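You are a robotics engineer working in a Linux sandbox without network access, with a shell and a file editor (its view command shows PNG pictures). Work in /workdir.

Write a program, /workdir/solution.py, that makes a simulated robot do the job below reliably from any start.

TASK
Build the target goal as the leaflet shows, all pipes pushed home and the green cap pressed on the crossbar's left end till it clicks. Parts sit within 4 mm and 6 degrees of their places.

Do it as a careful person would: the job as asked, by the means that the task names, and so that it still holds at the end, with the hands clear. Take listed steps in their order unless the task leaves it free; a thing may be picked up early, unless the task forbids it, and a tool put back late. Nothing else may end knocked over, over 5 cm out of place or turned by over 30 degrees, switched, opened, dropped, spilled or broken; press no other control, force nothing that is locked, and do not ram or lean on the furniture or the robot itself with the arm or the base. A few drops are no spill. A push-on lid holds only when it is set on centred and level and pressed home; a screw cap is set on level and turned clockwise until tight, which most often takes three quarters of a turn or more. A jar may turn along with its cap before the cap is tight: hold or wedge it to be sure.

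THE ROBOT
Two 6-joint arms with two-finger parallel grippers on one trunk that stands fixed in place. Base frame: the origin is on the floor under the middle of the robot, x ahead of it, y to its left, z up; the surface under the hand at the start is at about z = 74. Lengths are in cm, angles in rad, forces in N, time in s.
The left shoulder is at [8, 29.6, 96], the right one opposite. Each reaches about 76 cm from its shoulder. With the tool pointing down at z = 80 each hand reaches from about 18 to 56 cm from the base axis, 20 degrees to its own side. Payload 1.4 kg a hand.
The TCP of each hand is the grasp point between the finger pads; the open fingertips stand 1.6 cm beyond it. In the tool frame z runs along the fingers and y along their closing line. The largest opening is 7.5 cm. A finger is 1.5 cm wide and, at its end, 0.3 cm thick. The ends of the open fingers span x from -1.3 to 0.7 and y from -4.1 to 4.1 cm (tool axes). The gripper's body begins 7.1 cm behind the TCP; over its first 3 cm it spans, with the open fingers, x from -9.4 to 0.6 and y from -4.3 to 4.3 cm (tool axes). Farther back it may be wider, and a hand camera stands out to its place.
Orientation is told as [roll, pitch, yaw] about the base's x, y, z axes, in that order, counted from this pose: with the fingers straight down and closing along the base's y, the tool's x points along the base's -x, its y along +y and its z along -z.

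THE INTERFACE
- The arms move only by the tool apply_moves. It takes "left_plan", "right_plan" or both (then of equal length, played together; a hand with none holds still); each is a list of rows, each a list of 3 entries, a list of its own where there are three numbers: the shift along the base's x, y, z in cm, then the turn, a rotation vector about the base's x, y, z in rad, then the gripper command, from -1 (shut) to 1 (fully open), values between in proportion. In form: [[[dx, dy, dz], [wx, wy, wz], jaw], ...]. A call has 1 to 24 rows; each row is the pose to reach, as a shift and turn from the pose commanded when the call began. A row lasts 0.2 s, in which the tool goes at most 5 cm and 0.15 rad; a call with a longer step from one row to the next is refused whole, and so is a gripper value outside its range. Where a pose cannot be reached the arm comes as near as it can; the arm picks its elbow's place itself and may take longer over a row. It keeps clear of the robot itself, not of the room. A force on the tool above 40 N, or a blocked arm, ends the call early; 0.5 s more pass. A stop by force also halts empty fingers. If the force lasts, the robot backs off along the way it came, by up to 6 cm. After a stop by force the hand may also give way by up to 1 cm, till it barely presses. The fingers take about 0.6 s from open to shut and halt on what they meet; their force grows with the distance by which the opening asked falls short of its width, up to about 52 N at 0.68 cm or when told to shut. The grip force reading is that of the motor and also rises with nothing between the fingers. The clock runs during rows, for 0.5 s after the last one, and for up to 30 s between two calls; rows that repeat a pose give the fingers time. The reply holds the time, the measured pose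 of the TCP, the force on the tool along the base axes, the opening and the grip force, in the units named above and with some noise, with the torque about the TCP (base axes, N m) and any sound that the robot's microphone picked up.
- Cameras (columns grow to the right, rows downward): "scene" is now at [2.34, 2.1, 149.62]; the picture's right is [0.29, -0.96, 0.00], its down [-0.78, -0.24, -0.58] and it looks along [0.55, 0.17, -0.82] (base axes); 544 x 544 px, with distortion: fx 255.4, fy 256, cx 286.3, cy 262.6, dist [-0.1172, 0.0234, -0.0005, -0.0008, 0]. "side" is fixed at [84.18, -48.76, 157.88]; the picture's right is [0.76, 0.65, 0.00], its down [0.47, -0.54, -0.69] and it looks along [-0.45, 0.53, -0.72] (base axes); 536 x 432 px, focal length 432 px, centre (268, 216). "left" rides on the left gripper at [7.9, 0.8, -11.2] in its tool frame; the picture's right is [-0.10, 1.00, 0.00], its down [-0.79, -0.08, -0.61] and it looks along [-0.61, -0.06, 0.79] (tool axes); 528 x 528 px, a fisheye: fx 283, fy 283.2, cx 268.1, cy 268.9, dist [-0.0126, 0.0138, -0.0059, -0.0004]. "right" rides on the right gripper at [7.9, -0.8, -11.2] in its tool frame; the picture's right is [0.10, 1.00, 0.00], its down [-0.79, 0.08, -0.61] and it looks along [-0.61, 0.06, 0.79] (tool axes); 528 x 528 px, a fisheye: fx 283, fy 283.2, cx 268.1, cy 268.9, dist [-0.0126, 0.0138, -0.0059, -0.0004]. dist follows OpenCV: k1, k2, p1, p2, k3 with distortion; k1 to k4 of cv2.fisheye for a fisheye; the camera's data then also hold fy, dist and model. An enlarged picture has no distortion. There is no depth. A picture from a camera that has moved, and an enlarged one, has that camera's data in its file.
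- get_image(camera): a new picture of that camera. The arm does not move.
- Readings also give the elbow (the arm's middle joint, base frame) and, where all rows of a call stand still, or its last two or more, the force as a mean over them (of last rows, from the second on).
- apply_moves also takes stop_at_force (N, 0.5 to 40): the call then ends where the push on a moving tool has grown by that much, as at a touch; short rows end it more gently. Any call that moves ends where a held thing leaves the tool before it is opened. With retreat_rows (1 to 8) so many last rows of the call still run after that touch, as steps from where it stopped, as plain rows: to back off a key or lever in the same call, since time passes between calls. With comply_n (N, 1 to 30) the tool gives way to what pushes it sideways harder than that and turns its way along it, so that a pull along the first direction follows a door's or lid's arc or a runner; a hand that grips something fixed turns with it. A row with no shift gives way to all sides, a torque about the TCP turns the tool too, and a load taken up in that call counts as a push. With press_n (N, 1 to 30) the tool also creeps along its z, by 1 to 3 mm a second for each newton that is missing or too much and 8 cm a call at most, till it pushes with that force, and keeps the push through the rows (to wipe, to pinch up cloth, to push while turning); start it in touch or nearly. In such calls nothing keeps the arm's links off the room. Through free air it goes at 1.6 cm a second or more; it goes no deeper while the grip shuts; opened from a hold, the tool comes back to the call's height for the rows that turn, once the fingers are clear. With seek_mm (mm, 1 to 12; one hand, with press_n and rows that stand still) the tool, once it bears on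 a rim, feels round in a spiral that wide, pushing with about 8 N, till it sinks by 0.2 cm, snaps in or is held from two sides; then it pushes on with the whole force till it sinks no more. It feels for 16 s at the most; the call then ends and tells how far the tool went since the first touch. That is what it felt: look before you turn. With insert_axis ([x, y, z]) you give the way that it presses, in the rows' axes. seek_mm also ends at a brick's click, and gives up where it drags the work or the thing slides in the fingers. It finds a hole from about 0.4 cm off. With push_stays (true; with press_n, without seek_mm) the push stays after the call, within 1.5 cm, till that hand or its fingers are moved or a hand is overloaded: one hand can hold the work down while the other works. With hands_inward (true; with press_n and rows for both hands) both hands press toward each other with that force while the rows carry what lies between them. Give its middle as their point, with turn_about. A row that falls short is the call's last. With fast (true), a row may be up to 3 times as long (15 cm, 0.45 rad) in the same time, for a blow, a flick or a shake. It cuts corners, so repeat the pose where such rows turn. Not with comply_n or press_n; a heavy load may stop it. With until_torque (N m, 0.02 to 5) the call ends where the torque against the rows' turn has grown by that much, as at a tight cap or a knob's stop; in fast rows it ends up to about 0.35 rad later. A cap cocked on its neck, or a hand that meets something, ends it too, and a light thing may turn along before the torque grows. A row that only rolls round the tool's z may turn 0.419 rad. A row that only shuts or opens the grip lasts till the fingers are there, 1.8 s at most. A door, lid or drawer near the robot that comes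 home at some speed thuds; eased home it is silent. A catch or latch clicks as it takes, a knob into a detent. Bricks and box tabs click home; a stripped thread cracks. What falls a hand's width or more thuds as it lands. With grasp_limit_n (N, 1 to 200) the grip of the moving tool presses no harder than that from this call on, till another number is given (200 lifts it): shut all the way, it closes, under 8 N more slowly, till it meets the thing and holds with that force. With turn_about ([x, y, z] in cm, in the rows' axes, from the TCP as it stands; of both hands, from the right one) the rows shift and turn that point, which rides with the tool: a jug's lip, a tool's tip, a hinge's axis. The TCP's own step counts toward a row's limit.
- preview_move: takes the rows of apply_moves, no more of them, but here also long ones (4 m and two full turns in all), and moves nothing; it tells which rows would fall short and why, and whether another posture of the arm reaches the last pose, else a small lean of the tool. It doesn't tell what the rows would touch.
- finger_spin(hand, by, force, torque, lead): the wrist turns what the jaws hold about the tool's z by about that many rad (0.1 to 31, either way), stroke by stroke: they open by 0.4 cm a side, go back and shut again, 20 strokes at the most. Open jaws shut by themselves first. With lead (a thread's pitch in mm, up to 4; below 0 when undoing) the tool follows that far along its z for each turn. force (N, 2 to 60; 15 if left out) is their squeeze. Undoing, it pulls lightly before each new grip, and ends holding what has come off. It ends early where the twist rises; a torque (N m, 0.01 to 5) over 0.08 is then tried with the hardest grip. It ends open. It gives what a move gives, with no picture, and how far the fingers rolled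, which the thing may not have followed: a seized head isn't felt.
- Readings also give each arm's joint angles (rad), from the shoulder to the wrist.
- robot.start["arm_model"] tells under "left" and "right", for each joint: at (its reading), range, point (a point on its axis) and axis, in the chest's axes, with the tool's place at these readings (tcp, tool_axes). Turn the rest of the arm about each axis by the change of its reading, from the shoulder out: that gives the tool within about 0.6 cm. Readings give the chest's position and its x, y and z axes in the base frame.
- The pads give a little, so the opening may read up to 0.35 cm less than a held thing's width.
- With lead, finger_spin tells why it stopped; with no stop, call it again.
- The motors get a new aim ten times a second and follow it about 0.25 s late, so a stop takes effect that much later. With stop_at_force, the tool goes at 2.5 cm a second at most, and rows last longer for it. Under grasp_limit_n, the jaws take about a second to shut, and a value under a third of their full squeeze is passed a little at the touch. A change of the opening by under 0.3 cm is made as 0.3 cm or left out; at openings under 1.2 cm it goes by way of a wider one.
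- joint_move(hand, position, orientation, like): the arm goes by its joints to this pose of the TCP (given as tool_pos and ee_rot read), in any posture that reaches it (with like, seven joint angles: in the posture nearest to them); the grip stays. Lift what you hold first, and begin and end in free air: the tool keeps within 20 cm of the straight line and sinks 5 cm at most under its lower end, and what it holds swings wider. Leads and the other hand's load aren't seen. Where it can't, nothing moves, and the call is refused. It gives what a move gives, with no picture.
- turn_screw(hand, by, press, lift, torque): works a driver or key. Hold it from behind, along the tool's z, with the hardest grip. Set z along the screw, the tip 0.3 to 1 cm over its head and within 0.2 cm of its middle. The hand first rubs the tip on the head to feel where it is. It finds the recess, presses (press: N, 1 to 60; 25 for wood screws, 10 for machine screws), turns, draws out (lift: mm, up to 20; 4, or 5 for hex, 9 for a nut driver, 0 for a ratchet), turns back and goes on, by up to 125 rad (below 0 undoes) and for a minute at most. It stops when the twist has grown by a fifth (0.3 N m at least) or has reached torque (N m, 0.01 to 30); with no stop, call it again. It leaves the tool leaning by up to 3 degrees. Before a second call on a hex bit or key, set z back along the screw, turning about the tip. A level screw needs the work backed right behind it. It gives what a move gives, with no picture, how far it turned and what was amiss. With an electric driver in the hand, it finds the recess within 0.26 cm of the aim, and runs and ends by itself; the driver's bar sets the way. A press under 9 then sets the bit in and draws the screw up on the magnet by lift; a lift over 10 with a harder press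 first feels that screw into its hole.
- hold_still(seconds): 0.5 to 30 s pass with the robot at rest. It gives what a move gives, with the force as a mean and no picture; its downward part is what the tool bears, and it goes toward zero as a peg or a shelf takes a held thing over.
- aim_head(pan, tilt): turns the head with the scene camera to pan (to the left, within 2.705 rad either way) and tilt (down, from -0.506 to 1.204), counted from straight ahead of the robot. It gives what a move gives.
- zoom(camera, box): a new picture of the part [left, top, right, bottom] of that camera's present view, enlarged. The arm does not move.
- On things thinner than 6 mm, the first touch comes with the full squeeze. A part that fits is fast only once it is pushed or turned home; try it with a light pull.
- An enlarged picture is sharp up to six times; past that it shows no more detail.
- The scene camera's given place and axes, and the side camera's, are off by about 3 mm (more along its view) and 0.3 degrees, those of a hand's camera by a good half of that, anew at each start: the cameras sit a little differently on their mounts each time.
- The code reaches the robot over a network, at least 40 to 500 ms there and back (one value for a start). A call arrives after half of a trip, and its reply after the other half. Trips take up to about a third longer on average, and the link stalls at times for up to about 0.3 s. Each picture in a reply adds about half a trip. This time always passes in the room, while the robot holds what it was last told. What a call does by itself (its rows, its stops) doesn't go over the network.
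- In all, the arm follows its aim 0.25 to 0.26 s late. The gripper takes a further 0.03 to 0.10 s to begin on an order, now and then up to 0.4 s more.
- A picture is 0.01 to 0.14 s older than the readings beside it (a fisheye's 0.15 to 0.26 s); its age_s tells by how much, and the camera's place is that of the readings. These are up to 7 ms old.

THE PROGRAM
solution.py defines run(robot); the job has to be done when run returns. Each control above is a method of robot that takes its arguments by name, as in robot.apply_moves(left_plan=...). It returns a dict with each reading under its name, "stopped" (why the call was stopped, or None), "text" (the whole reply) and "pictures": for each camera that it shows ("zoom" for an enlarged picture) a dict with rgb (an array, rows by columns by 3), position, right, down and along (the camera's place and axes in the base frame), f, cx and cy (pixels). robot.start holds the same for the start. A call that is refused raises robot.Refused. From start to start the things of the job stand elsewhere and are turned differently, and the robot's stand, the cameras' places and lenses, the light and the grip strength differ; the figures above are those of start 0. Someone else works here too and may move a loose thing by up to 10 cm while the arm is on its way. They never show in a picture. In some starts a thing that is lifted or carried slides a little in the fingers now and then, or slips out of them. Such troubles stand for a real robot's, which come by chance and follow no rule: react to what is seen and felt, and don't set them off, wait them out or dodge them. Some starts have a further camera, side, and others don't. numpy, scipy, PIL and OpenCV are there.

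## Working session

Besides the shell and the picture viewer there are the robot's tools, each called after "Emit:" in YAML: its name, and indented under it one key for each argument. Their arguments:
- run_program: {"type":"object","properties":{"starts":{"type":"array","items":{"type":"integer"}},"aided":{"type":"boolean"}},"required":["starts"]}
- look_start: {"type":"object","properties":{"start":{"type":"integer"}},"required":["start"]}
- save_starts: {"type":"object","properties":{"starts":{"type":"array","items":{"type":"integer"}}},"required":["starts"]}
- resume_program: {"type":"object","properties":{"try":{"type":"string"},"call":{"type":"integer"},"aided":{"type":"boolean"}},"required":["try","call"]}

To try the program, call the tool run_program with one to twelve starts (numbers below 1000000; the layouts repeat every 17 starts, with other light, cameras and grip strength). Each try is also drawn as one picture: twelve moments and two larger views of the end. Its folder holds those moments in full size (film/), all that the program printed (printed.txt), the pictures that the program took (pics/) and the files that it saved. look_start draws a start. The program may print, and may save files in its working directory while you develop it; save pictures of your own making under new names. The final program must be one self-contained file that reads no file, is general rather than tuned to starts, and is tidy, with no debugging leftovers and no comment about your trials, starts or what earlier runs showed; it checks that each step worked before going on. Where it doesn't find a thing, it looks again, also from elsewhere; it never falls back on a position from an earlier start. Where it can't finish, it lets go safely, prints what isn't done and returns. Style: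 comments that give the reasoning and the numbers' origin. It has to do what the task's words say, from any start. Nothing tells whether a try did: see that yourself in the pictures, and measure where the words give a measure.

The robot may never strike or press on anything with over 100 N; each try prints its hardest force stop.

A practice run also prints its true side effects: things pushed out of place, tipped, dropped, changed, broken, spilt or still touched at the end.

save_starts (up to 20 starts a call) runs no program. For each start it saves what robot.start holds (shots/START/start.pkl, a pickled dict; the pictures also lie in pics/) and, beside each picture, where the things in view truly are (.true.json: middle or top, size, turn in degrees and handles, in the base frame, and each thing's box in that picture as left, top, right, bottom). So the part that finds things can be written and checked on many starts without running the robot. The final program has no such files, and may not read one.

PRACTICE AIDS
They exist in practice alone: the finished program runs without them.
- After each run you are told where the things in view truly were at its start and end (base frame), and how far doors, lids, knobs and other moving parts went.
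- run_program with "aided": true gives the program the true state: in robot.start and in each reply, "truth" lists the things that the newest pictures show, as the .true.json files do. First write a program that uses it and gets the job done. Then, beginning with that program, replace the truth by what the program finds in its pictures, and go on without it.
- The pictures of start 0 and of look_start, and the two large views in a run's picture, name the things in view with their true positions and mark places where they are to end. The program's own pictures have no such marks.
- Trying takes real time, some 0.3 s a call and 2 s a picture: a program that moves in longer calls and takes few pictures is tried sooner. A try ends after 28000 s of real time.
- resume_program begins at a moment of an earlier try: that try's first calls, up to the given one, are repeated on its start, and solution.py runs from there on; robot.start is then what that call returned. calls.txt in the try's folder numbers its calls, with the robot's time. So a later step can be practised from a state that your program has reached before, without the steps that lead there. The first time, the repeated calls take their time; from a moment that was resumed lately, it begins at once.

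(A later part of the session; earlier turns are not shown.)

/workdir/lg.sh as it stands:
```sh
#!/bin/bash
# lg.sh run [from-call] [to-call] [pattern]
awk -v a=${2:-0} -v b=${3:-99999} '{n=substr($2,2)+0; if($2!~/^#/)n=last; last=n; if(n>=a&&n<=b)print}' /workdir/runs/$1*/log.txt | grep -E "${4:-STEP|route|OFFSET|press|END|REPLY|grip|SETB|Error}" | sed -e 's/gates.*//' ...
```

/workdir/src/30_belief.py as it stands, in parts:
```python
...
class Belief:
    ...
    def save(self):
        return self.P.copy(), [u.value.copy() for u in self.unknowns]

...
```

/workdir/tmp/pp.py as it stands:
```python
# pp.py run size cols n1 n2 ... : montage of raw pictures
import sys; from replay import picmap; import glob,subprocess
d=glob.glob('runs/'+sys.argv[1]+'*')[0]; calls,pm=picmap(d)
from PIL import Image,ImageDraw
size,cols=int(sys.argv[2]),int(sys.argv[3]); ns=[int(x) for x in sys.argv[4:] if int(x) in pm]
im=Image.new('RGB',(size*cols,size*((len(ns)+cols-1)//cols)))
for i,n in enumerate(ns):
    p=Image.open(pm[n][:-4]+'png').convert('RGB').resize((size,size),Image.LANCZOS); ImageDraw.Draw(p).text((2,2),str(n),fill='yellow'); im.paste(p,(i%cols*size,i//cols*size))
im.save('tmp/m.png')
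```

View /workdir/runs/036_start117/film.png

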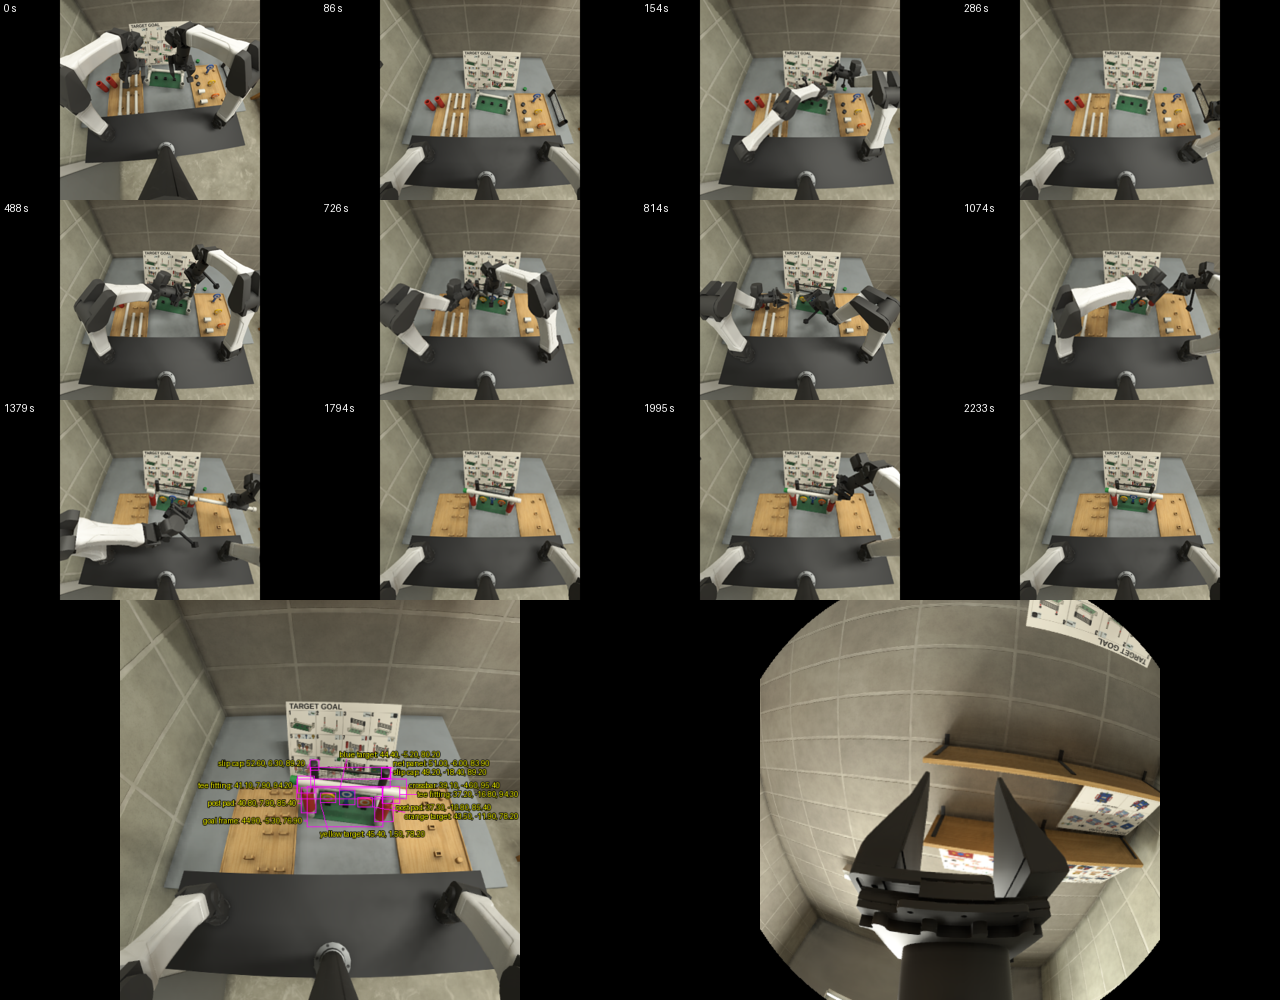

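```bash
cd /workdir; W=210 ./lg.sh 036_start108 1310 1370 "view|GAUGE|SETB|grip|move" | head -70
```

```text
#1311 move left 17 [51.44 15.73 88.98] err [0.19 0.11 0.06] dq [-199 335 -100 -345 83 1208] e [-2 1 -5 -1 5 5] F [-1. 1. 0.]
#1312 view l283 n2 frame:70/60 net:77/64 yellow:58/42 blueta:60/30 pad:93/88 tee:68/50 greenc:91/35 blackc:71/24 blackc:66/48
#1313 view l283 n2 frame:69/58 net:77/64 yellow:62/42 blueta:58/10 pad:93/89 tee:67/45 greenc:91/35 blackc:67/43 blackc:66/48
#1315 move left 23 [ 23.56 32.54 131.93] err [-0.26 0.24 0.16] dq [ -217 -1329 -124 440 681 32] e [-30 -7 0 -3 -17 -4] F [ 0. -0. -1.]
#1317 move right 34 [33.73 13.31 91.71] err [-0. 0.12 0.25] dq [ 1413 1194 588 -1337 833 -632] e [ 1 -2 -7 6 2 5] F [0. 1. 1.]
#1318 view r283 n2 frame:75/61 net:71/8 yellow:85/50 pad:90/70 crossb:95/50 tee:77/67 greenc:87/50 blackc:66/30
#1319 view r283 n2 frame:76/65 net:72/8 yellow:85/50 pad:91/70 crossb:95/50 tee:78/61 greenc:92/50 blackc:62/30
#1319 GAUGE tee [ 0.04 0.05 -0. ]
#1321 move right 36 [ 49.38 -27.69 88.66] err [0.01 0.04 0.08] dq [-1466 146 -455 1122 -1585 246] e [ 0 -1 -2 2 -1 3] F [-2. 0. -0.]
#1322 view r283 n3 frame:67/50 net:75/68 yellow:33/17 blueta:60/13 orange:54/34 pad:90/71 crossb:80/50 tee:33/4 blackc:67/52 blackc:68/43
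#1323 view r283 n3 frame:67/51 net:76/63 yellow:33/16 blueta:62/13 orange:57/46 pad:92/76 crossb:84/50 tee:33/5 blackc:62/47 blackc:63/34
#1325 move right 22 [ 23.49 -32.16 131.58] err [-0.15 0.1 -0.09] dq [ 40 -1340 -117 207 744 372] e [15 -2 -1 7 14 8] F [0. 0. 1.]
#1327 move left 33 [ 33.56 -22.97 97.12] err [0.23 0.17 0.1 ] dq [ 1347 1148 454 -1443 421 350] e [-4 -2 -1 3 4 -5] F [-0. 1. -0.]
#1328 view l283 n2 net:93/51 pad:86/50 crossb:62/50 longpi:25/13 tee:46/10
#1329 view l283 n2 net:93/51 pad:86/50 crossb:74/50 longpi:45/49 tee:41/9
#1329 GAUGE tee [-0.62 -1.51 0. ]
#1329 SETBACK no hand can hold the tee
#1331 move left 32 [ 23.8 32.09 131.97] err [-0.02 -0.21 0.2 ] dq [-1318 -1139 -455 1442 -407 -341] e [17 3 -9 2 6 -1] F [-1. 0. 1.]
#1333 move right 22 [ 49.19 -27.82 88.51] err [ 0.03 0.09 -0.12] dq [ -69 1338 127 -213 -761 -392] e [ 0 8 -5 3 -8 -1] F [-0. -0. -0.]
#1334 view r283 n3 frame:70/56 net:74/59 yellow:41/19 blueta:60/13 orange:53/44 pad:89/87 crossb:79/34 tee:29/10 blackc:62/46 blackc:51/11
#1335 view r283 n3 frame:69/56 net:73/60 yellow:38/17 blueta:58/13 orange:54/47 pad:87/86 crossb:82/50 tee:29/10 blackc:67/56 blackc:51/11
#1337 move right 22 [ 23.39 -32.25 131.57] err [-0.25 0.01 -0.1 ] dq [ 45 -1342 -121 203 750 382] e [13 -4 -1 9 18 9] F [ 1. 0. -2.]
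#1339 move left 32 [ 33.07 -23.29 97.19] err [-0.05 0.02 0.07] dq [ 1305 1140 457 -1440 386 349] e [ 0 -2 -2 6 -3 -5] F [-0. 0. -0.]
#1340 view l283 n3 net:93/51 pad:86/50 crossb:70/50 longpi:36/21 tee:44/9
#1341 view l283 n3 net:93/51 pad:84/50 crossb:64/50 longpi:38/21 tee:47/10
#1341 GAUGE tee [-0.63 -1.51 0. ]
#1341 SETBACK no hand can hold the tee
#1343 move left 32 [ 23.77 32.31 131.82] err [-0.04 0.01 0.05] dq [-1327 -1140 -447 1432 -405 -343] e [ 1 -2 1 -2 2 2] F [-0. -0. -0.]
#1345 move right 22 [ 49.37 -27.93 88.65] err [ 0.1 -0.05 -0.02] dq [ -61 1340 120 -212 -760 -388] e [-1 0 1 -5 -4 -8] F [ 1. -1. 0.]
#1346 view r283 n3 frame:69/48 net:77/70 yellow:26/14 blueta:60/16 orange:57/33 pad:91/83 crossb:78/50 longpi:55/18 tee:11/5 blackc:62/46 blackc:60/9
#1347 view r283 n3 frame:69/47 net:77/73 yellow:25/14 blueta:62/16 orange:57/32 pad:91/83 crossb:77/50 tee:28/8 blackc:62/45 blackc:55/9
#1349 move right 22 [ 23.49 -32.29 131.6 ] err [-0.15 -0.03 -0.08] dq [ 45 -1338 -119 208 746 387] e [24 -5 4 2 32 11] F [ 0. 1. -0.]
#1351 move left 36 [ 30.16 -22.95 91.34] err [-0.02 0.04 0.07] dq [ 1509 1364 333 -1357 697 -779] e [ 0 -4 0 8 -3 -1] F [ 0. 2. -1.]
#1352 view l283 n3 frame:64/32 net:55/11 pad:87/54 crossb:47/50 longpi:53/36 tee:50/14 blackc:68/8
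#1353 view l283 n3 frame:64/20 net:60/11 pad:89/54 crossb:48/50 longpi:54/43 tee:52/14 blackc:68/8
#1353 GAUGE tee [-0.55 -1.47 0. ]
#1355 move left 36 [ 23.81 32.29 131.9 ] err [-0. -0.02 0.13] dq [-1507 -1358 -334 1351 -696 778] e [-11 3 -7 2 -13 -1] F [ 0. -1. -0.]
#1357 move right 17 [ 39.99 -22.26 98.59] err [ 0.04 -0.25 -0.09] dq [ 195 881 299 141 -588 -1438] e [-10 1 3 -1 -5 -5] F [-0. 1. -2.]
#1358 view r636 n2 frame:79/37 net:76/60 yellow:68/49 blueta:64/39 orange:65/37 pad:51/46 pad:97/50 crossb:87/50 longpi:96/50 tee:64/32 blackc:62/29
#1358 view r636 n3 tee:65/42
#1359 move right 2 [ 40.34 -20.71 99.24] err [-0.02 0.18 -0.01] dq [ 65 4 -42 -8 59 85] e [ 3 1 1 0 -5 -7] F [-0. -1. -0.]
#1360 move right 5 [ 40.3 -18.75 95.41] err [-0.08 -0.04 0.09] dq [ 58 4 150 -189 10 76] e [ 2 1 -6 10 6 -1] F [-0. -1. -0.]
#1361 view r487 n2 leafle:100/50 frame:85/56 net:84/68 yellow:53/39 blueta:62/39 orange:74/53 pad:80/50 pad:92/37 crossb:91/57 tee:67/36 greenc:6/6
#1361 view r487 n3 tee:96/79
#1362 move right 1 [ 40.47 -18. 95.05] err [0.1 0.03 0.01] dq [ 15 -26 51 -72 -6 30] e [ -1 11 -15 12 -2 -2] F [1. 1. 0.]
#1363 view r482 n2 leafle:92/50 frame:81/40 net:84/68 yellow:53/27 blueta:64/43 orange:72/51 pad:78/50 pad:90/39 crossb:89/59 tee:67/36 greenc:6/6
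#1363 view r482 n1 tee:94/75
#1364 grip right (0, 200) 2.85 49.7
#1366 move left 39 [ 31.02 -15.92 94.53] err [-0.13 0.2 -0.17] dq [1366 1199 121 -547 658 766] e [ 2 -2 7 4 3 -1] F [-0. 1. 0.]
#1367 view l283 n2 frame:62/48 net:89/9 yellow:88/72 blueta:78/54 orange:79/42 pad:91/50 pad:85/82 crossb:69/50 longpi:46/36 tee:56/25 blackc:76/57
#1368 view l431 n2 frame:93/85 net:85/11 blueta:88/76 orange:95/94 pad:92/92 crossb:82/50 longpi:61/41 tee:76/50
#1368 GAUGE tee [-0.1 0.14 0. ]
```

```bash
cd /workdir; python3 - 036_start108 500 3 1162 1173 1185 1322 1328 1352 < tmp/pp.py; W=230 ./lg.sh 036_start108 1068 1190 "view|GAUGE|SETB|grip" | head -70
```

```text
#1071 view l283 n2 frame:69/55 net:76/62 yellow:56/33 blueta:69/26 orange:45/13 pad:89/75 longpi:43/31 tee:90/27 greenc:100/50 blackc:49/25 blackc:66/48
#1072 view l283 n2 frame:69/57 net:78/68 yellow:57/37 blueta:68/24 orange:43/13 pad:89/75 tee:87/50 greenc:100/50 blackc:49/25 blackc:79/48
#1077 view r283 n2 frame:72/60 net:71/8 yellow:84/50 pad:91/71 crossb:97/50 tee:78/62 greenc:77/48 blackc:56/10
#1078 view r283 n2 frame:76/63 net:68/8 yellow:84/50 pad:92/71 crossb:97/50 tee:81/63 greenc:82/48 blackc:58/10
#1078 GAUGE tee [-0.41 0.08 0. ]
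#1083 view l607 n2 frame:89/63 net:79/55 yellow:68/29 blueta:82/67 orange:57/12 pad:94/50 crossb:93/50 tee:89/43 greenc:90/74 blackc:70/25
#1083 view l607 n2 tee:86/50
#1085 view l475 n2 frame:88/60 net:79/65 yellow:71/37 blueta:80/64 orange:56/22 pad:88/50 crossb:100/50 tee:72/48 greenc:78/35 blackc:72/37
#1085 view l475 n1 tee:89/74
#1087 view l469 n2 frame:85/44 net:79/65 yellow:72/29 blueta:82/68 orange:54/19 pad:92/50 crossb:100/50 tee:79/48 greenc:70/27 blackc:74/46
#1087 view l469 n1 tee:91/75
#1088 grip left (0, 200) 2.88 50.1
#1091 view r283 n2 frame:72/26 pad:88/80 crossb:84/50 tee:81/63
#1092 view r283 n2 frame:71/33 pad:89/78 crossb:86/50 tee:81/69
#1092 GAUGE tee [-0.19 0.04 0. ]
#1101 view l283 n2 frame:78/57 net:78/58 yellow:59/42 blueta:63/21 orange:39/12 pad:89/84 crossb:100/50 tee:72/45 tee:72/48 greenc:77/46 blackc:60/6 blackc:66/44
#1102 view l283 n2 frame:77/58 net:76/57 yellow:60/42 blueta:64/21 orange:40/12 pad:89/84 crossb:100/50 tee:63/42 tee:75/48 greenc:76/51 blackc:60/6 blackc:66/48
#1103 view r283 n2 frame:67/33 pad:88/78 crossb:81/50 tee:75/51
#1104 view r283 n2 frame:71/33 pad:88/78 crossb:83/50 tee:78/70
#1104 GAUGE tee [-0.21 0.08 0. ]
#1110 view l283 n2 frame:80/65 net:78/62 yellow:57/35 blueta:64/21 orange:41/12 pad:90/84 crossb:85/50 tee:55/7 tee:78/58 greenc:74/49 blackc:62/12 blackc:71/48
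#1111 view l283 n2 frame:82/68 net:77/62 yellow:59/39 blueta:64/21 orange:40/12 pad:90/85 crossb:74/50 tee:57/7 tee:67/42 greenc:69/38 blackc:60/6 blackc:77/55
#1112 view r283 n2 frame:68/16 pad:87/83 crossb:82/50 tee:70/31
#1113 view r283 n2 frame:69/26 pad:87/79 crossb:85/50 tee:76/43
#1113 GAUGE tee [-0.12 0.12 0. ]
#1122 view l283 n2 frame:78/60 net:78/60 yellow:58/36 blueta:64/42 orange:41/12 pad:95/88 crossb:74/32 tee:77/50 tee:78/61 greenc:79/54 blackc:62/6 blackc:77/58
#1123 view l283 n2 frame:80/63 net:78/59 yellow:60/38 blueta:65/42 orange:45/12 pad:95/88 crossb:70/50 tee:70/50 tee:78/63 greenc:77/51 blackc:60/6 blackc:71/48
#1124 view r283 n2 frame:69/23 pad:87/78 crossb:88/50 tee:65/28
#1125 view r283 n2 frame:71/29 pad:90/85 crossb:87/50 tee:68/30
#1125 GAUGE tee [-0.08 0.06 0. ]
#1129 view l283 n2 frame:77/59 net:78/57 yellow:61/39 blueta:66/42 orange:49/12 pad:94/84 crossb:55/50 tee:91/49 tee:78/58 greenc:81/58 blackc:60/6 blackc:55/28
#1130 view l283 n2 frame:80/68 net:77/60 yellow:62/41 blueta:67/21 orange:45/12 pad:94/84 crossb:61/50 tee:92/48 tee:78/65 greenc:83/63 blackc:57/6 blackc:56/28
#1131 view r283 n2 frame:78/44 pad:82/59 crossb:89/50 tee:69/30
#1132 view r283 n2 frame:77/31 pad:88/85 crossb:86/50 tee:64/45
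#1132 GAUGE tee [-0.17 -0.03 0. ]
#1135 view l283 n2 frame:75/60 net:72/44 yellow:59/35 blueta:61/41 orange:41/12 pad:94/84 crossb:54/50 tee:86/48 tee:78/56 greenc:80/55 blackc:62/6 blackc:74/40
#1136 view l283 n2 frame:78/64 net:74/58 yellow:61/32 blueta:62/42 orange:41/12 pad:94/84 crossb:38/16 tee:69/48 tee:81/59 greenc:83/63 blackc:62/6 blackc:68/40
#1137 view r283 n2 frame:71/21 pad:86/83 crossb:88/50 tee:69/30
#1138 view r283 n2 frame:74/28 pad:87/82 crossb:80/50 tee:61/18
#1138 GAUGE tee [-0.31 -0.14 0. ]
#1147 view l283 n2 frame:75/64 net:76/57 yellow:58/30 blueta:65/21 orange:51/13 pad:93/78 crossb:89/50 tee:91/50 tee:83/65 greenc:81/52 blackc:61/6 blackc:74/55
#1148 view l283 n2 frame:74/63 net:76/56 yellow:63/41 blueta:67/21 orange:47/12 pad:93/78 crossb:72/5 tee:87/50 tee:84/71 greenc:81/42 blackc:63/7 blackc:68/43
#1149 view r283 n2 frame:75/30 pad:86/84 crossb:62/22 tee:61/31
#1150 view r283 n2 frame:73/16 pad:84/74 crossb:66/35 tee:67/47
#1150 GAUGE tee [-0.37 -0.34 0. ]
#1151 grip left (4.68,) 4.67 0.0
#1157 view l283 n2 frame:74/62 net:86/70 yellow:81/39 pad:87/48 pad:79/39 crossb:74/50 tee:46/6 greenc:22/5 blackc:40/15
#1158 view l283 n2 frame:73/62 net:85/63 yellow:78/39 pad:87/58 pad:79/39 crossb:75/50 tee:47/6 greenc:28/5 blackc:40/15
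#1162 view r283 n3 frame:80/51 net:75/53 pad:86/62 crossb:47/5 tee:48/37 greenc:29/7 blackc:57/7
#1163 view r283 n3 frame:81/53 net:73/53 pad:87/73 crossb:56/5 longpi:59/27 tee:54/33 greenc:32/7 blackc:57/7
#1163 GAUGE tee [-0.09 -0.43 -0. ]
#1163 SETBACK no hand can hold the tee
#1168 view l283 n2 frame:75/64 net:86/74 yellow:83/44 pad:89/75 pad:79/39 crossb:64/50 longpi:24/50 tee:86/50 greenc:29/6 blackc:55/36
#1169 view l283 n2 frame:75/64 net:88/74 yellow:80/44 pad:89/67 pad:79/39 crossb:59/50 longpi:57/27 tee:77/50 greenc:25/5 blackc:58/36
#1173 view r283 n2 frame:74/49 net:73/54 pad:89/55 crossb:72/6 longpi:57/28 tee:70/50 greenc:31/7 blackc:63/34
#1174 view r283 n2 frame:75/49 net:73/54 pad:88/55 crossb:77/8 longpi:48/18 tee:72/55 greenc:30/7 blackc:63/34
#1174 GAUGE tee [ 0.36 -0.29 -0. ]
#1174 SETBACK no hand can hold the tee
#1179 view l283 n2 frame:74/60 net:78/69 yellow:50/24 blueta:70/43 orange:48/14 pad:96/90 longpi:50/27 tee:32/22 tee:67/35 greenc:90/56 blackc:53/17 blackc:57/10
#1180 view l283 n2 frame:74/59 net:77/69 yellow:51/25 blueta:70/43 orange:51/14 pad:95/86 crossb:58/33 tee:32/22 tee:70/30 greenc:90/34 blackc:50/12 blackc:60/25
#1185 view r283 n2 frame:78/49 net:71/8 yellow:85/50 pad:91/84 crossb:75/5 tee:77/62 greenc:87/49 blackc:59/10
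#1186 view r283 n2 frame:78/47 net:71/8 yellow:85/50 pad:91/85 crossb:75/5 tee:74/58 greenc:84/49 blackc:59/10
#1186 GAUGE tee [ 0.3 -0.19 -0. ]
```

View /workdir/tmp/m.png

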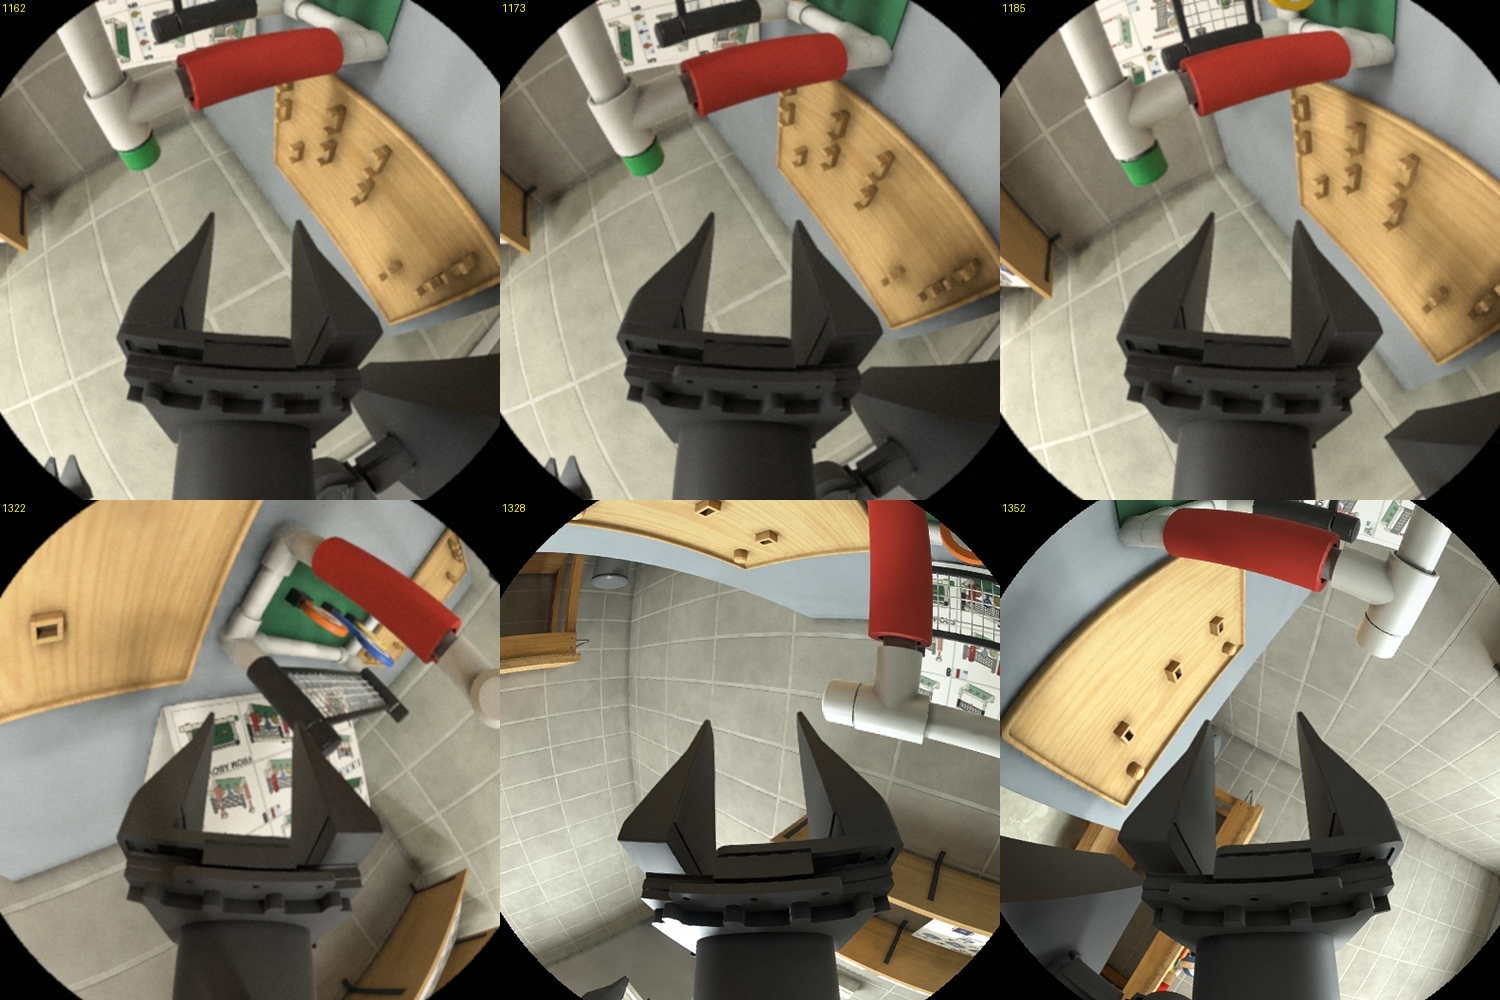

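```bash
cd /workdir; cat src/30_belief.py; sed -n 290,337p src/80_job.py
```

```text
# ======================================================================================
# What is known about the room: one Kalman filter over the poses of the parts, the hands
# and the cameras. Keeping them together matters, since the offset between a held part
# and its seat is known far better than where either of them is.
# ======================================================================================


def sigmas(shift_by, turn_by):
    return np.r_[np.broadcast_to(shift_by, 3), np.broadcast_to(turn_by, 3)]


class Belief:
    def __init__(self):
        self.P = np.zeros((0, 0))
        self.unknowns = []

    def add(self, unknown, sigma):
        n = len(self.P)
        self.P = np.pad(self.P, (0, len(sigma)))
        self.P[n:, n:] = np.diag(np.square(sigma))
        self.unknowns.append(unknown)
        return slice(n, len(self.P))

    def save(self):
        return self.P.copy(), [u.value.copy() for u in self.unknowns]

    def restore(self, saved, step=None):
        """Goes back to a saved state, moved by `step` if one is given."""
        self.P = saved[0].copy()
        for unknown, value in zip(self.unknowns, saved[1]):
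            unknown.value = value.copy() if step is None else unknown.moved(value, step[unknown.slot])

    def observe(self, H, miss, sigma):
        """Takes in that H times the unknowns should change by `miss`, give or take `sigma`."""
        gain = self.P @ H.T @ inv(H @ self.P @ H.T + np.diag(np.square(sigma)))
        self.restore(self.save(), gain @ miss)
        shrink = gain @ H @ self.P
        self.P -= (shrink + shrink.T) / 2


class Node:
    """An uncertain pose (`value`) relative to a parent, or to the base if it has none."""

    def __init__(self, belief, value, sigma, parent=None):
        self.belief, self.value, self.parent = belief, value, parent
        self.slot = belief.add(self, sigma)

    @staticmethod
    def moved(value, step):
        return value @ pose(step[:3], rot(step[3:]))

    @property
    def pose(self):
        return self.value if self.parent is None else self.parent.pose @ self.value

    def motion(self):
        """How it moves, in base axes, with each of the filter's unknowns."""
        G = np.zeros((6, len(self.belief.P))) if self.parent is None else self.parent.motion()
        G[:, self.slot] += adjoint(self.pose)
        return G

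    def loosen(self, shift_by, turn_by, frame=None):
        """Admits that it may have moved, along and about the axes of `frame`."""
        A = np.eye(6) if frame is None else adjoint(inv(self.pose) @ frame)
        self.belief.P[self.slot, self.slot] += A @ np.diag(sigmas(shift_by, turn_by) ** 2) @ A.T

    def fade(self, keep, sigma):
        """Lets an offset decay toward nought, with `sigma` as its lasting scatter."""
        P = self.belief.P
        self.value = between(np.eye(4), self.value, keep)
        P[self.slot] *= keep
        P[:, self.slot] *= keep
        P[self.slot, self.slot] += np.diag(sigma ** 2) * (1 - keep ** 2)

    def place(self, value, parent=None):
        """Forgets all about it and sets it anew."""
        self.value, self.parent = value, parent
        self.belief.P[self.slot] = 0
        self.belief.P[:, self.slot] = 0

    def attach(self, parent):
        """From now on it rides with another parent; it stays where it is."""
        T, G, P = self.pose, self.motion(), self.belief.P
        if parent is not None:
            G -= parent.motion()
        F = adjoint(inv(T)) @ G
        self.parent, self.value = parent, T if parent is None else inv(parent.pose) @ T
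        rows = F @ P
        P[self.slot], P[:, self.slot] = rows, rows.T
        P[self.slot, self.slot] = rows @ F.T


class Part(Node):
    def __init__(self, belief, name, kind):
        super().__init__(belief, np.eye(4), np.zeros(6))
        self.name, self.kind, self.solids = name, kind, kind.solids
        self.colour = kind.solids[0].colour
        self.round = len(kind.twins) > 2
        self.is_pipe = self.round and self.colour == "white"
        self.skin = skin_of(kind.solids, 1.5)
        self.middle = (self.skin.min(axis=0) + self.skin.max(axis=0)) / 2
        self.reach = norm(self.skin - self.middle, axis=1).max()
        self.known = False      # its place is known
        self.fitted = False     # it is part of the goal
        self.holder = None      # the arm that carries it
        self.as_grasped = self.value     # its pose in that arm's hand when the fingers closed
        self.tried = []         # the tool's poses in the grasps tried on it
        self.hints = []         # poses at which to look first, from its loss till it is grasped
        self.refuted = []       # places where it seemed to be since, but was not
        self.was_lost = False

    @property
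    def centre(self):
        return apply(self.pose, self.middle)

    def unsettle(self, scale=1.0):
        """Admits a multiple of the shift (cm) and turn (degrees) that commonly goes unnoticed."""
        if self.holder and not self.fitted:      # the pads leave it free to slide and swing
            shift_by, turn_by, axes = (0.15, 0.02, 0.15), (0.3, 2, 0.3), self.holder.hand.pose
        elif self.parent:        # seated on the goal
            shift_by, turn_by, axes = 0.04, 0.3, shift(self.centre)
        else:
            shift_by, turn_by, axes = (0.12, 0.12, 0.03), (0.2, 0.2, 1.2), shift(self.centre)
        self.loosen(np.multiply(shift_by, scale), np.multiply(turn_by, scale * DEG), axes)

    def rewind(self):
        """Goes back to how it sat when the fingers closed, as later fits seem to have gone astray."""
        self.place(self.as_grasped, self.holder.hand)
        self.unsettle(2)

    def pierces(self, other):
        return distance_to(other.solids, apply(inv(other.pose) @ self.pose, self.skin)).min() < -0.6

    def lose(self):
        """Admits that it is not where it was thought to be."""
        if self.hints:
            self.refuted.append(self.centre)
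        self.hints = self.hints or [self.pose]
        self.place(self.pose)
        self.known, self.holder, self.was_lost = False, None, True

    def odds(self, T):
        """A bonus for finding it at this pose. Someone may move a thing by 10 cm, but won't tip it."""
        centre = apply(T, self.middle)
        far = min((norm((centre - apply(hint, self.middle))[:2]) for hint in self.hints), default=0)
        ups = (T @ self.kind.twins)[:, 2, 2]
        as_it_was = bool(self.hints) and far < 12 and np.abs(ups - self.hints[0][2, 2]).min() < 0.3
        return 0.1 * as_it_was - min(far / 400, 0.1) - 0.2 * any(norm(centre - place) < 2 for place in self.refuted)

    def relabel(self, twin):
        """Counts its pose from another of the turns that look the same."""
        A, P = adjoint(inv(twin)), self.belief.P
        self.value, self.as_grasped = self.value @ twin, self.as_grasped @ twin
        P[self.slot] = A @ P[self.slot]
        P[:, self.slot] = P[:, self.slot] @ A.T

    def pin(self, points, other, direction, values, sigma):
        """Takes in where some of its points lie along a direction of another node or the base."""
        frame = np.eye(4) if other is None else other.pose
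        points = apply(inv(frame) @ self.pose, points)
        G = adjoint(inv(frame)) @ (self.motion() - (0 if other is None else other.motion()))
        H = np.c_[direction + 0 * points, np.cross(points, direction)] @ G
        self.belief.observe(H, values - points @ direction, np.full(len(points), sigma))


                part.rewind()
                if not self.watch(part, seat, cameras):
                    raise Setback(f"the {part.name} cannot be made out at its place")
            place, tilt = seat.offset(part)
            height = place[2] - seat.depth
            # A push fit takes only 0.1 to 0.4 cm freely.
            if height < (-0.1 if pokes > 1 and seat.force == FIRM else -0.2) and norm(place[:2]) < 0.3:
                return
            # The surest way in is an arc of one shoulder joint alone, aimed through the mouth,
            # unless the part already runs in another mouth.
            arcs = arm.twists(arm.q, part.pose[:3, 3])[:3, :2].T @ seat.pose[:3, :3]
            arc = max(arcs, key=lambda way: abs(unit(way)[2]))
            slant = arc[:2] / arc[2] if norm(arc[:2]) < 0.8 * abs(arc[2]) and not seat.halfway else np.zeros(2)
            # If it keeps landing on the rim the pictures mislead, so it feels round in a spiral.
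            aside = 0.08 * np.sqrt(max(pokes - 1, 0)) * rot(2.4 * pokes * Z)[:2, 0]
            misses = (place + np.cross(tilt, seat.tips))[:, :2] - slant * height - aside
            error = max(norm(misses, axis=1).max() / seat.play, norm(tilt) / (2 * DEG))
            ready = height < 0.8 and error < 1 + attempt / 8
            aim = -0.6 if ready else max(0.35, height / 3)
            self.steer(part, seat.in_line(part, seat.depth + aim, slant * aim + aside), lever, slant)
            pokes += ready
            if ready and seat.force and seat.height(part) > seat.depth - 0.4:
                self.press(part, seat, LIGHT)
        raise Setback(f"the {part.name} does not go in")

    def press(self, part, seat, force):
        """Leans on a held part with a force along its seat, and keeps it in line."""
        arm = part.holder
        q = arm.posture_for(seat.in_line(part, seat.height(part)) @ inv(part.value))
        push, at = -force * seat.pose[:3, 2], part.pose[:3, 3]
        commands = {arm: arm.aim(arm.motors_for(q, arm.slack)) + arm.strain(q, push, at)}
        if backer := seat.hosts[0].holder:
            commands[backer] = backer.aim(backer.anchor) + backer.strain(backer.q, -push, at)
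        self.send({a: [*np.linspace(a.command, goal, 4)[1:], goal, goal] for a, goal in commands.items()})

    def slide(self, part, seat, until):
        """Moves a loosely fitting part along its seat, a short way at a time, unless it is stopped."""
        for _ in range(14):
            goal = np.clip(until, seat.height(part) - 3, seat.height(part) + 3)
            self.glide(part.holder, seat.in_line(part, goal) @ inv(part.value), 0.6)
            if goal == until or abs(seat.height(part) - goal) > 1:
                return

    def push_home(self, part, seat, least):
        """Raises the push whenever the part stops, till it stands at its full depth under well
        more than it took to move it, and eases off again."""
        way, at = seat.pose[:3, 2], seat.pose[:3, 3]
        strength = min(arm.strength(arm.q, way, at) for arm in self.arms if arm.part)
```

```bash
cd /workdir; cat src/60_room.py
```

```text
# ======================================================================================
# The room: where things are, as the cameras tell it.
# ======================================================================================

PLATFORM = 16.5              # front of the robot's platform; the table begins a little beyond it
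ROBOT_BODY = [box((-20, PLATFORM), (-46, 46), (0, 88)), Tube((0, 0, 80), (0, 0, 160), 4)]    # with the mast
PLACES = np.array(list(itertools.product(range(14, 96), range(-72, 73), [0.0])))    # all within reach


class Room(Rig):
    def __init__(self, robot):
        super().__init__(robot)
        pictures = robot.start["pictures"]
        self.rng = np.random.default_rng(0)
        self.head = Node(self.belief, camera_pose(pictures["scene"]), np.zeros(6))
        self.scene = Node(self.belief, np.eye(4), sigmas((0.3, 0.3, 0.5), 0.3 * DEG), self.head)
        self.cameras = {"scene": self.scene, "left": self.left.camera, "right": self.right.camera}
        self.lenses = {name: Lens(pictures[name]) for name in self.cameras}
        self.balances = {name: white_balance(pictures[name]) for name in self.cameras}
        self.parts = [Part(self.belief, name, kind) for name, kind in kit()]
        self.leaflet, *self.pieces = self.parts
        self.frame = self.pieces[0]
        self.frame.fitted = True
        self.supports = {}       # each part's cradles or holder, which stay when it is taken
        self.wall = 50.0         # on the left, at least a hand's width beyond where parts are laid out

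    @property
    def known(self):
        return [part for part in self.parts if part.known and (self.frame.known or not part.fitted)]

    @property
    def stands(self):
        return [stand for stands in self.supports.values() for stand in stands]

    def blockers(self, camera):
        """All that can hide something from a camera: (owner, pose, solids, growth)."""
        result = [(part, part.pose, part.solids, 0.03) for part in self.known]
        result += [(None, *fixed, 0) for fixed in self.stands + [(np.eye(4), ROBOT_BODY[:1])]]
        for arm in self.arms:
            (T, gripper), limbs = arm.bodies()
            result.append((arm, *limbs, 0.5))
            if camera is arm.camera:     # the palm and fingers hide things from it, but not its own body
                result += [(camera, T, gripper[:3], 0.5), (arm, T, gripper[5:], 0.25)]
            else:
                result.append((arm, T, gripper, 0.3))
        return result

    def snap(self, name, points=None, margin=1.0):
        """A new view from a camera, enlarged to the points and so many cm around them."""
        camera, lens = self.cameras[name], self.lenses[name]
        half = np.inf
        if points is not None:
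            local = apply(inv(camera.pose), points)
            uv = lens.project(local)
            palm = [b[1:] for b in self.blockers(camera) if b[0] is camera]
            inside = lens.shows(uv) & ~hidden(np.array(points), camera.pose[:3, 3], palm)
            if inside.any():
                low, high = uv[inside].min(axis=0), uv[inside].max(axis=0)
                half = (high - low).max() / 2 + margin * lens.f[0] / norm(local, axis=1).mean()
        if half > 0.27 * lens.size[0]:
            picture = self.robot.get_image(camera=name)["pictures"][name]
        else:
            half = int(max(half, lens.size[0] / 12))     # sharp up to six times
            u, v = np.clip((low + high) / 2, half, lens.size - half).astype(int).tolist()
            picture = self.robot.zoom(camera=name, box=[u - half, v - half, u + half, v + half])["pictures"]["zoom"]
        if name == "scene":
            self.head.value = camera_pose(picture)
        return View(picture, camera, self.balances[name])

    def study(self, views, parts):
        """Fits parts to views taken from where the cameras now are; returns each one's Fit."""
        parts = [p for p in parts if any(v.shows(v.pixels(apply(p.pose, p.skin))).any() for v in views)]
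        return fit(self.belief, views, parts, self.blockers, self.rng)

    def visible(self, camera, points, ignore=()):
        """Which points nothing hides from a camera."""
        return ~hidden(points, camera.pose[:3, 3], [b[1:] for b in self.blockers(camera) if b[0] not in ignore])

    def claimed(self, view, points, part):
        """Which points line up with something else of the part's colour, which would look the same."""
        if part.hints and part.name == "green cap":      # it may have rolled onto the plate
            return np.zeros(len(points), bool)
        alike = [(p.pose, [s for s in p.solids if s.colour == part.colour], 0.2) for p in self.known if p is not part]
        return hidden(2 * points - view.eye, view.eye, alike)

    def in_sight(self, view, part):
        """The share of a part that a view shows."""
        points = apply(part.pose, part.skin)
        return np.mean(view.shows(view.pixels(points)) & self.visible(view.camera, points, [part]))

    def refit(self, views, parts, unsettle):
        """As study(), but a fit can lock on to the wrong edges, and things do shift. So it supposes
        in turn hardly any shift, a common one and a big one, and keeps what suits best."""
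        saved, trials = self.belief.save(), []
        for scale, handicap, enough in ((0.15, 0, 1.15), (1, 0.02, 0.8), (6, 0.2, 0)):
            self.belief.restore(saved)
            unsettle(scale)
            results = self.study(views, parts)
            share, worst, _ = overall(results.values())
            trials.append((share + worst / 2 - handicap, self.belief.save(), results))
            score, state, results = max(trials, key=first)
            if score > enough or not results:
                break
        self.belief.restore(state)
        return results

    def orient(self, view, parts):
        """Finds where a camera is among parts that rest, allowing for a nudge to the frame."""
        def unsettle(scale):
            self.frame.loosen(np.array([0.15, 0.15, 0.01]) * scale, Z * 0.6 * DEG * scale)
            for arm in self.arms:
                if view.camera is arm.camera or arm.part and arm.part.fitted:
                    arm.hand.loosen(WANDER[:3] * scale, WANDER[3:] * scale)

        return self.refit([view], parts, unsettle)

    def locate(self, views, part):
        """Measures where a part is among others; returns the Fit of the part."""
        for view in views:
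            self.orient(view, [other for other in self.known if other is not part])
        return overall(self.refit(views, [part], part.unsettle).values())

    def guesses(self, view, part, rest):
        """Tries a part that rests this way at all places that show its colour, and at all turns.
        Returns the poses that suit a view best, each with its cost."""
        lying = abs(rest[2, 2]) < 0.5
        floor = (TABLE + TRAY) / 2 if part.kind.grasps else TABLE
        height = CRADLE if part.is_pipe and lying else floor - apply(rest, part.skin)[:, 2].min()
        pivot = apply(rest, part.solids[0].centre)
        rest, marks = shift((*-pivot[:2], height)) @ rest, PLACES + Z * (pivot[2] + height)
        uv = view.pixels(marks)
        keep = view.shows(uv)
        if not keep.any():
            return []
        scale = view.f[0] / norm(marks[keep].mean(axis=0) - view.eye)     # pixels per cm
        coloured = cv2.dilate(view.colour(part.colour), np.ones((int(1.5 * scale) + 1,) * 2))
        keep &= coloured.ravel()[view.index(uv)] > 0.5
        places = PLACES[keep][self.visible(view.camera, marks[keep]) & ~self.claimed(view, marks[keep], part)]
        # Within a cell of 20 cm, the outline looks much the same everywhere.
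        cells = [places[(places // 20 == cell).all(axis=1)] for cell in np.unique(places // 20, axis=0)]
        middle = PLACES[np.argmin(norm(uv - view.size / 2, axis=1))]
        radius = norm(apply(rest, part.skin)[:, :2], axis=1).max()
        turns = 1 if part.round and not lying else int(6 + 3 * radius) * 2 + 1
        trials = []
        for T in pose(R=spin(Z, np.arange(turns) * 2 * np.pi / turns)) @ rest:
            edges = Edges(view, part, T=shift(middle) @ T, spacing=scale * part.reach / 12)
            pick = self.rng.permutation(np.flatnonzero(edges.outline))[:60]
            if len(pick):
                trials += [trial for cell in cells for trial in best_places(edges, pick, T, cell, scale)]
        best = []
        for cost, T in sorted(trials, key=first)[:400]:
            gaps = (gap(B @ shift(part.middle), T @ shift(part.middle)) for _, B in best)
            if len(best) < 6 and not any(distance < 2.5 and angle < 1.2 for distance, angle in gaps):
                best.append((cost, T))
        return best

    def suppose(self, part, T, view):
        """Puts a part near a pose and fits it to a view; returns how convincing that is, 0 to 1."""
        part.place(inv(view.camera.pose) @ T, view.camera)     # a guess shares its camera's errors
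        part.attach(None)
        part.loosen((0.6, 0.6, 3), (0.3, 0.3, 0.6 / part.reach), shift(part.centre))
        # The frame stands on the table, a part there or on a tray, and a lost one on anything.
        height, tilt = (0.9 if part.hints else 0.3, 0.01) if part.kind.grasps else (0.08, 1e-4)
        motion = adjoint(shift(-part.centre)) @ part.motion()
        self.belief.observe(motion[2:5], np.zeros(3), (height, tilt, tilt))
        part.known = True
        if part.hints and part.kind.grasps:      # it may lie aslant
            results = self.refit([view], [part], lambda k: part.loosen(0, k * DEG * (X + Y), shift(part.centre)))
        else:
            self.note_support(part)
            results = self.study([view], [part])
        result = results.get(part, Fit(0, 0, 0))
        edges = Edges(view, part, [b[1:] for b in self.blockers(view.camera) if b[0] is not part], spacing=3)
        rim = edges.outline
        others = [p for p in self.known if p is not part and not (p.fitted and part.hints)]
        if result.share <= FITS or rim.sum() < 10 or any(part.pierces(p) or p.pierces(part) for p in others):
            return 0
        contrast = edges.contrast(edges.uv[None, rim], 3, rim)[0]
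        contrast *= ~self.claimed(view, apply(part.pose, edges.points[rim]), part)
        seen = self.in_sight(view, part)
        return (np.mean([*result[:2], contrast.mean(), worst_side(contrast, edges.normal[rim])])
                * min(0.4 + seen, 0.85 + 0.15 * seen))

    def search(self, part, views, least):
        """Looks for a part in some views, and marks it as known if it scores at least so much."""
        rests = part.kind.rests if part.hints else part.kind.rests[:1]
        guesses = sorted([(cost - 2 * part.odds(T), T, view) for view in views for rest in rests
                          for cost, T in self.guesses(view, part, rest)], key=first)
        guesses = guesses[:9] + [(0, T, view) for T in part.hints for view in views]
        if part.name == "crossbar":
            guesses += [(0, T @ turn(Y * np.pi, part.middle), view) for _, T, view in guesses[:2]]
        saved, supports, trials = self.belief.save(), self.supports.copy(), []
        for _, T, view in guesses:
            trials.append((self.suppose(part, T, view) + part.odds(part.pose), part.pose, view))
            self.belief.restore(saved)
            part.known, self.supports = False, supports.copy()
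        score, *best = max(trials, key=first, default=[0])
        part.known = score > least and self.suppose(part, *best) > 0
        if part.known and not part.was_lost:
            self.wall = max(self.wall, part.centre[1] + 11)

    def search_all(self, parts, views):
        """Clear finds are taken first, so that a short pipe isn't seen in a piece of a longer one."""
        for least, part in itertools.product((0.58, 0.35), parts):
            if not part.known:
                self.search(part, views, least)

    def note_support(self, part):
        """Cradles and holders look just like the tray, so their places follow from the parts'."""
        T = part.pose
        if "target" in part.name:
            self.supports[part] = [(pose(T[:3, 3] * (1, 1, 0), rot(Z * heading(T[:3, 0]))), holder_shape())]
        elif part.is_pipe:
            inset = 4.2 if part.name == "crossbar" else 2.0
            self.supports[part] = [(pose(apply(T, Z * at) * (1, 1, 0), rot(Z * heading(T[:3, 2]))), cradle_shape())
                                   for at in (inset, 2 * part.middle[2] - inset)]
```

```bash
cd /workdir; ls runs/036_start117/film; python3 - <<'E'
from PIL import Image
ims=[]
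for n in (103,104,105,107,108,111,114,117):
    im=Image.open(f'runs/036_start{n}/film.png').convert('RGB').crop((120,720,520,880)).resize((1000,400),Image.LANCZOS); ims.append(im)
m=Image.new('RGB',(2000,1600))
for i,im in enumerate(ims): m.paste(im,(i%2*1000,i//2*400))
m.save('tmp/m.png')
E
```

```text
00_0s.png
01_86s.png
02_154s.png
03_286s.png
04_488s.png
05_726s.png
06_814s.png
07_1074s.png
08_1379s.png
09_1794s.png
10_1995s.png
11_2233s.png
```

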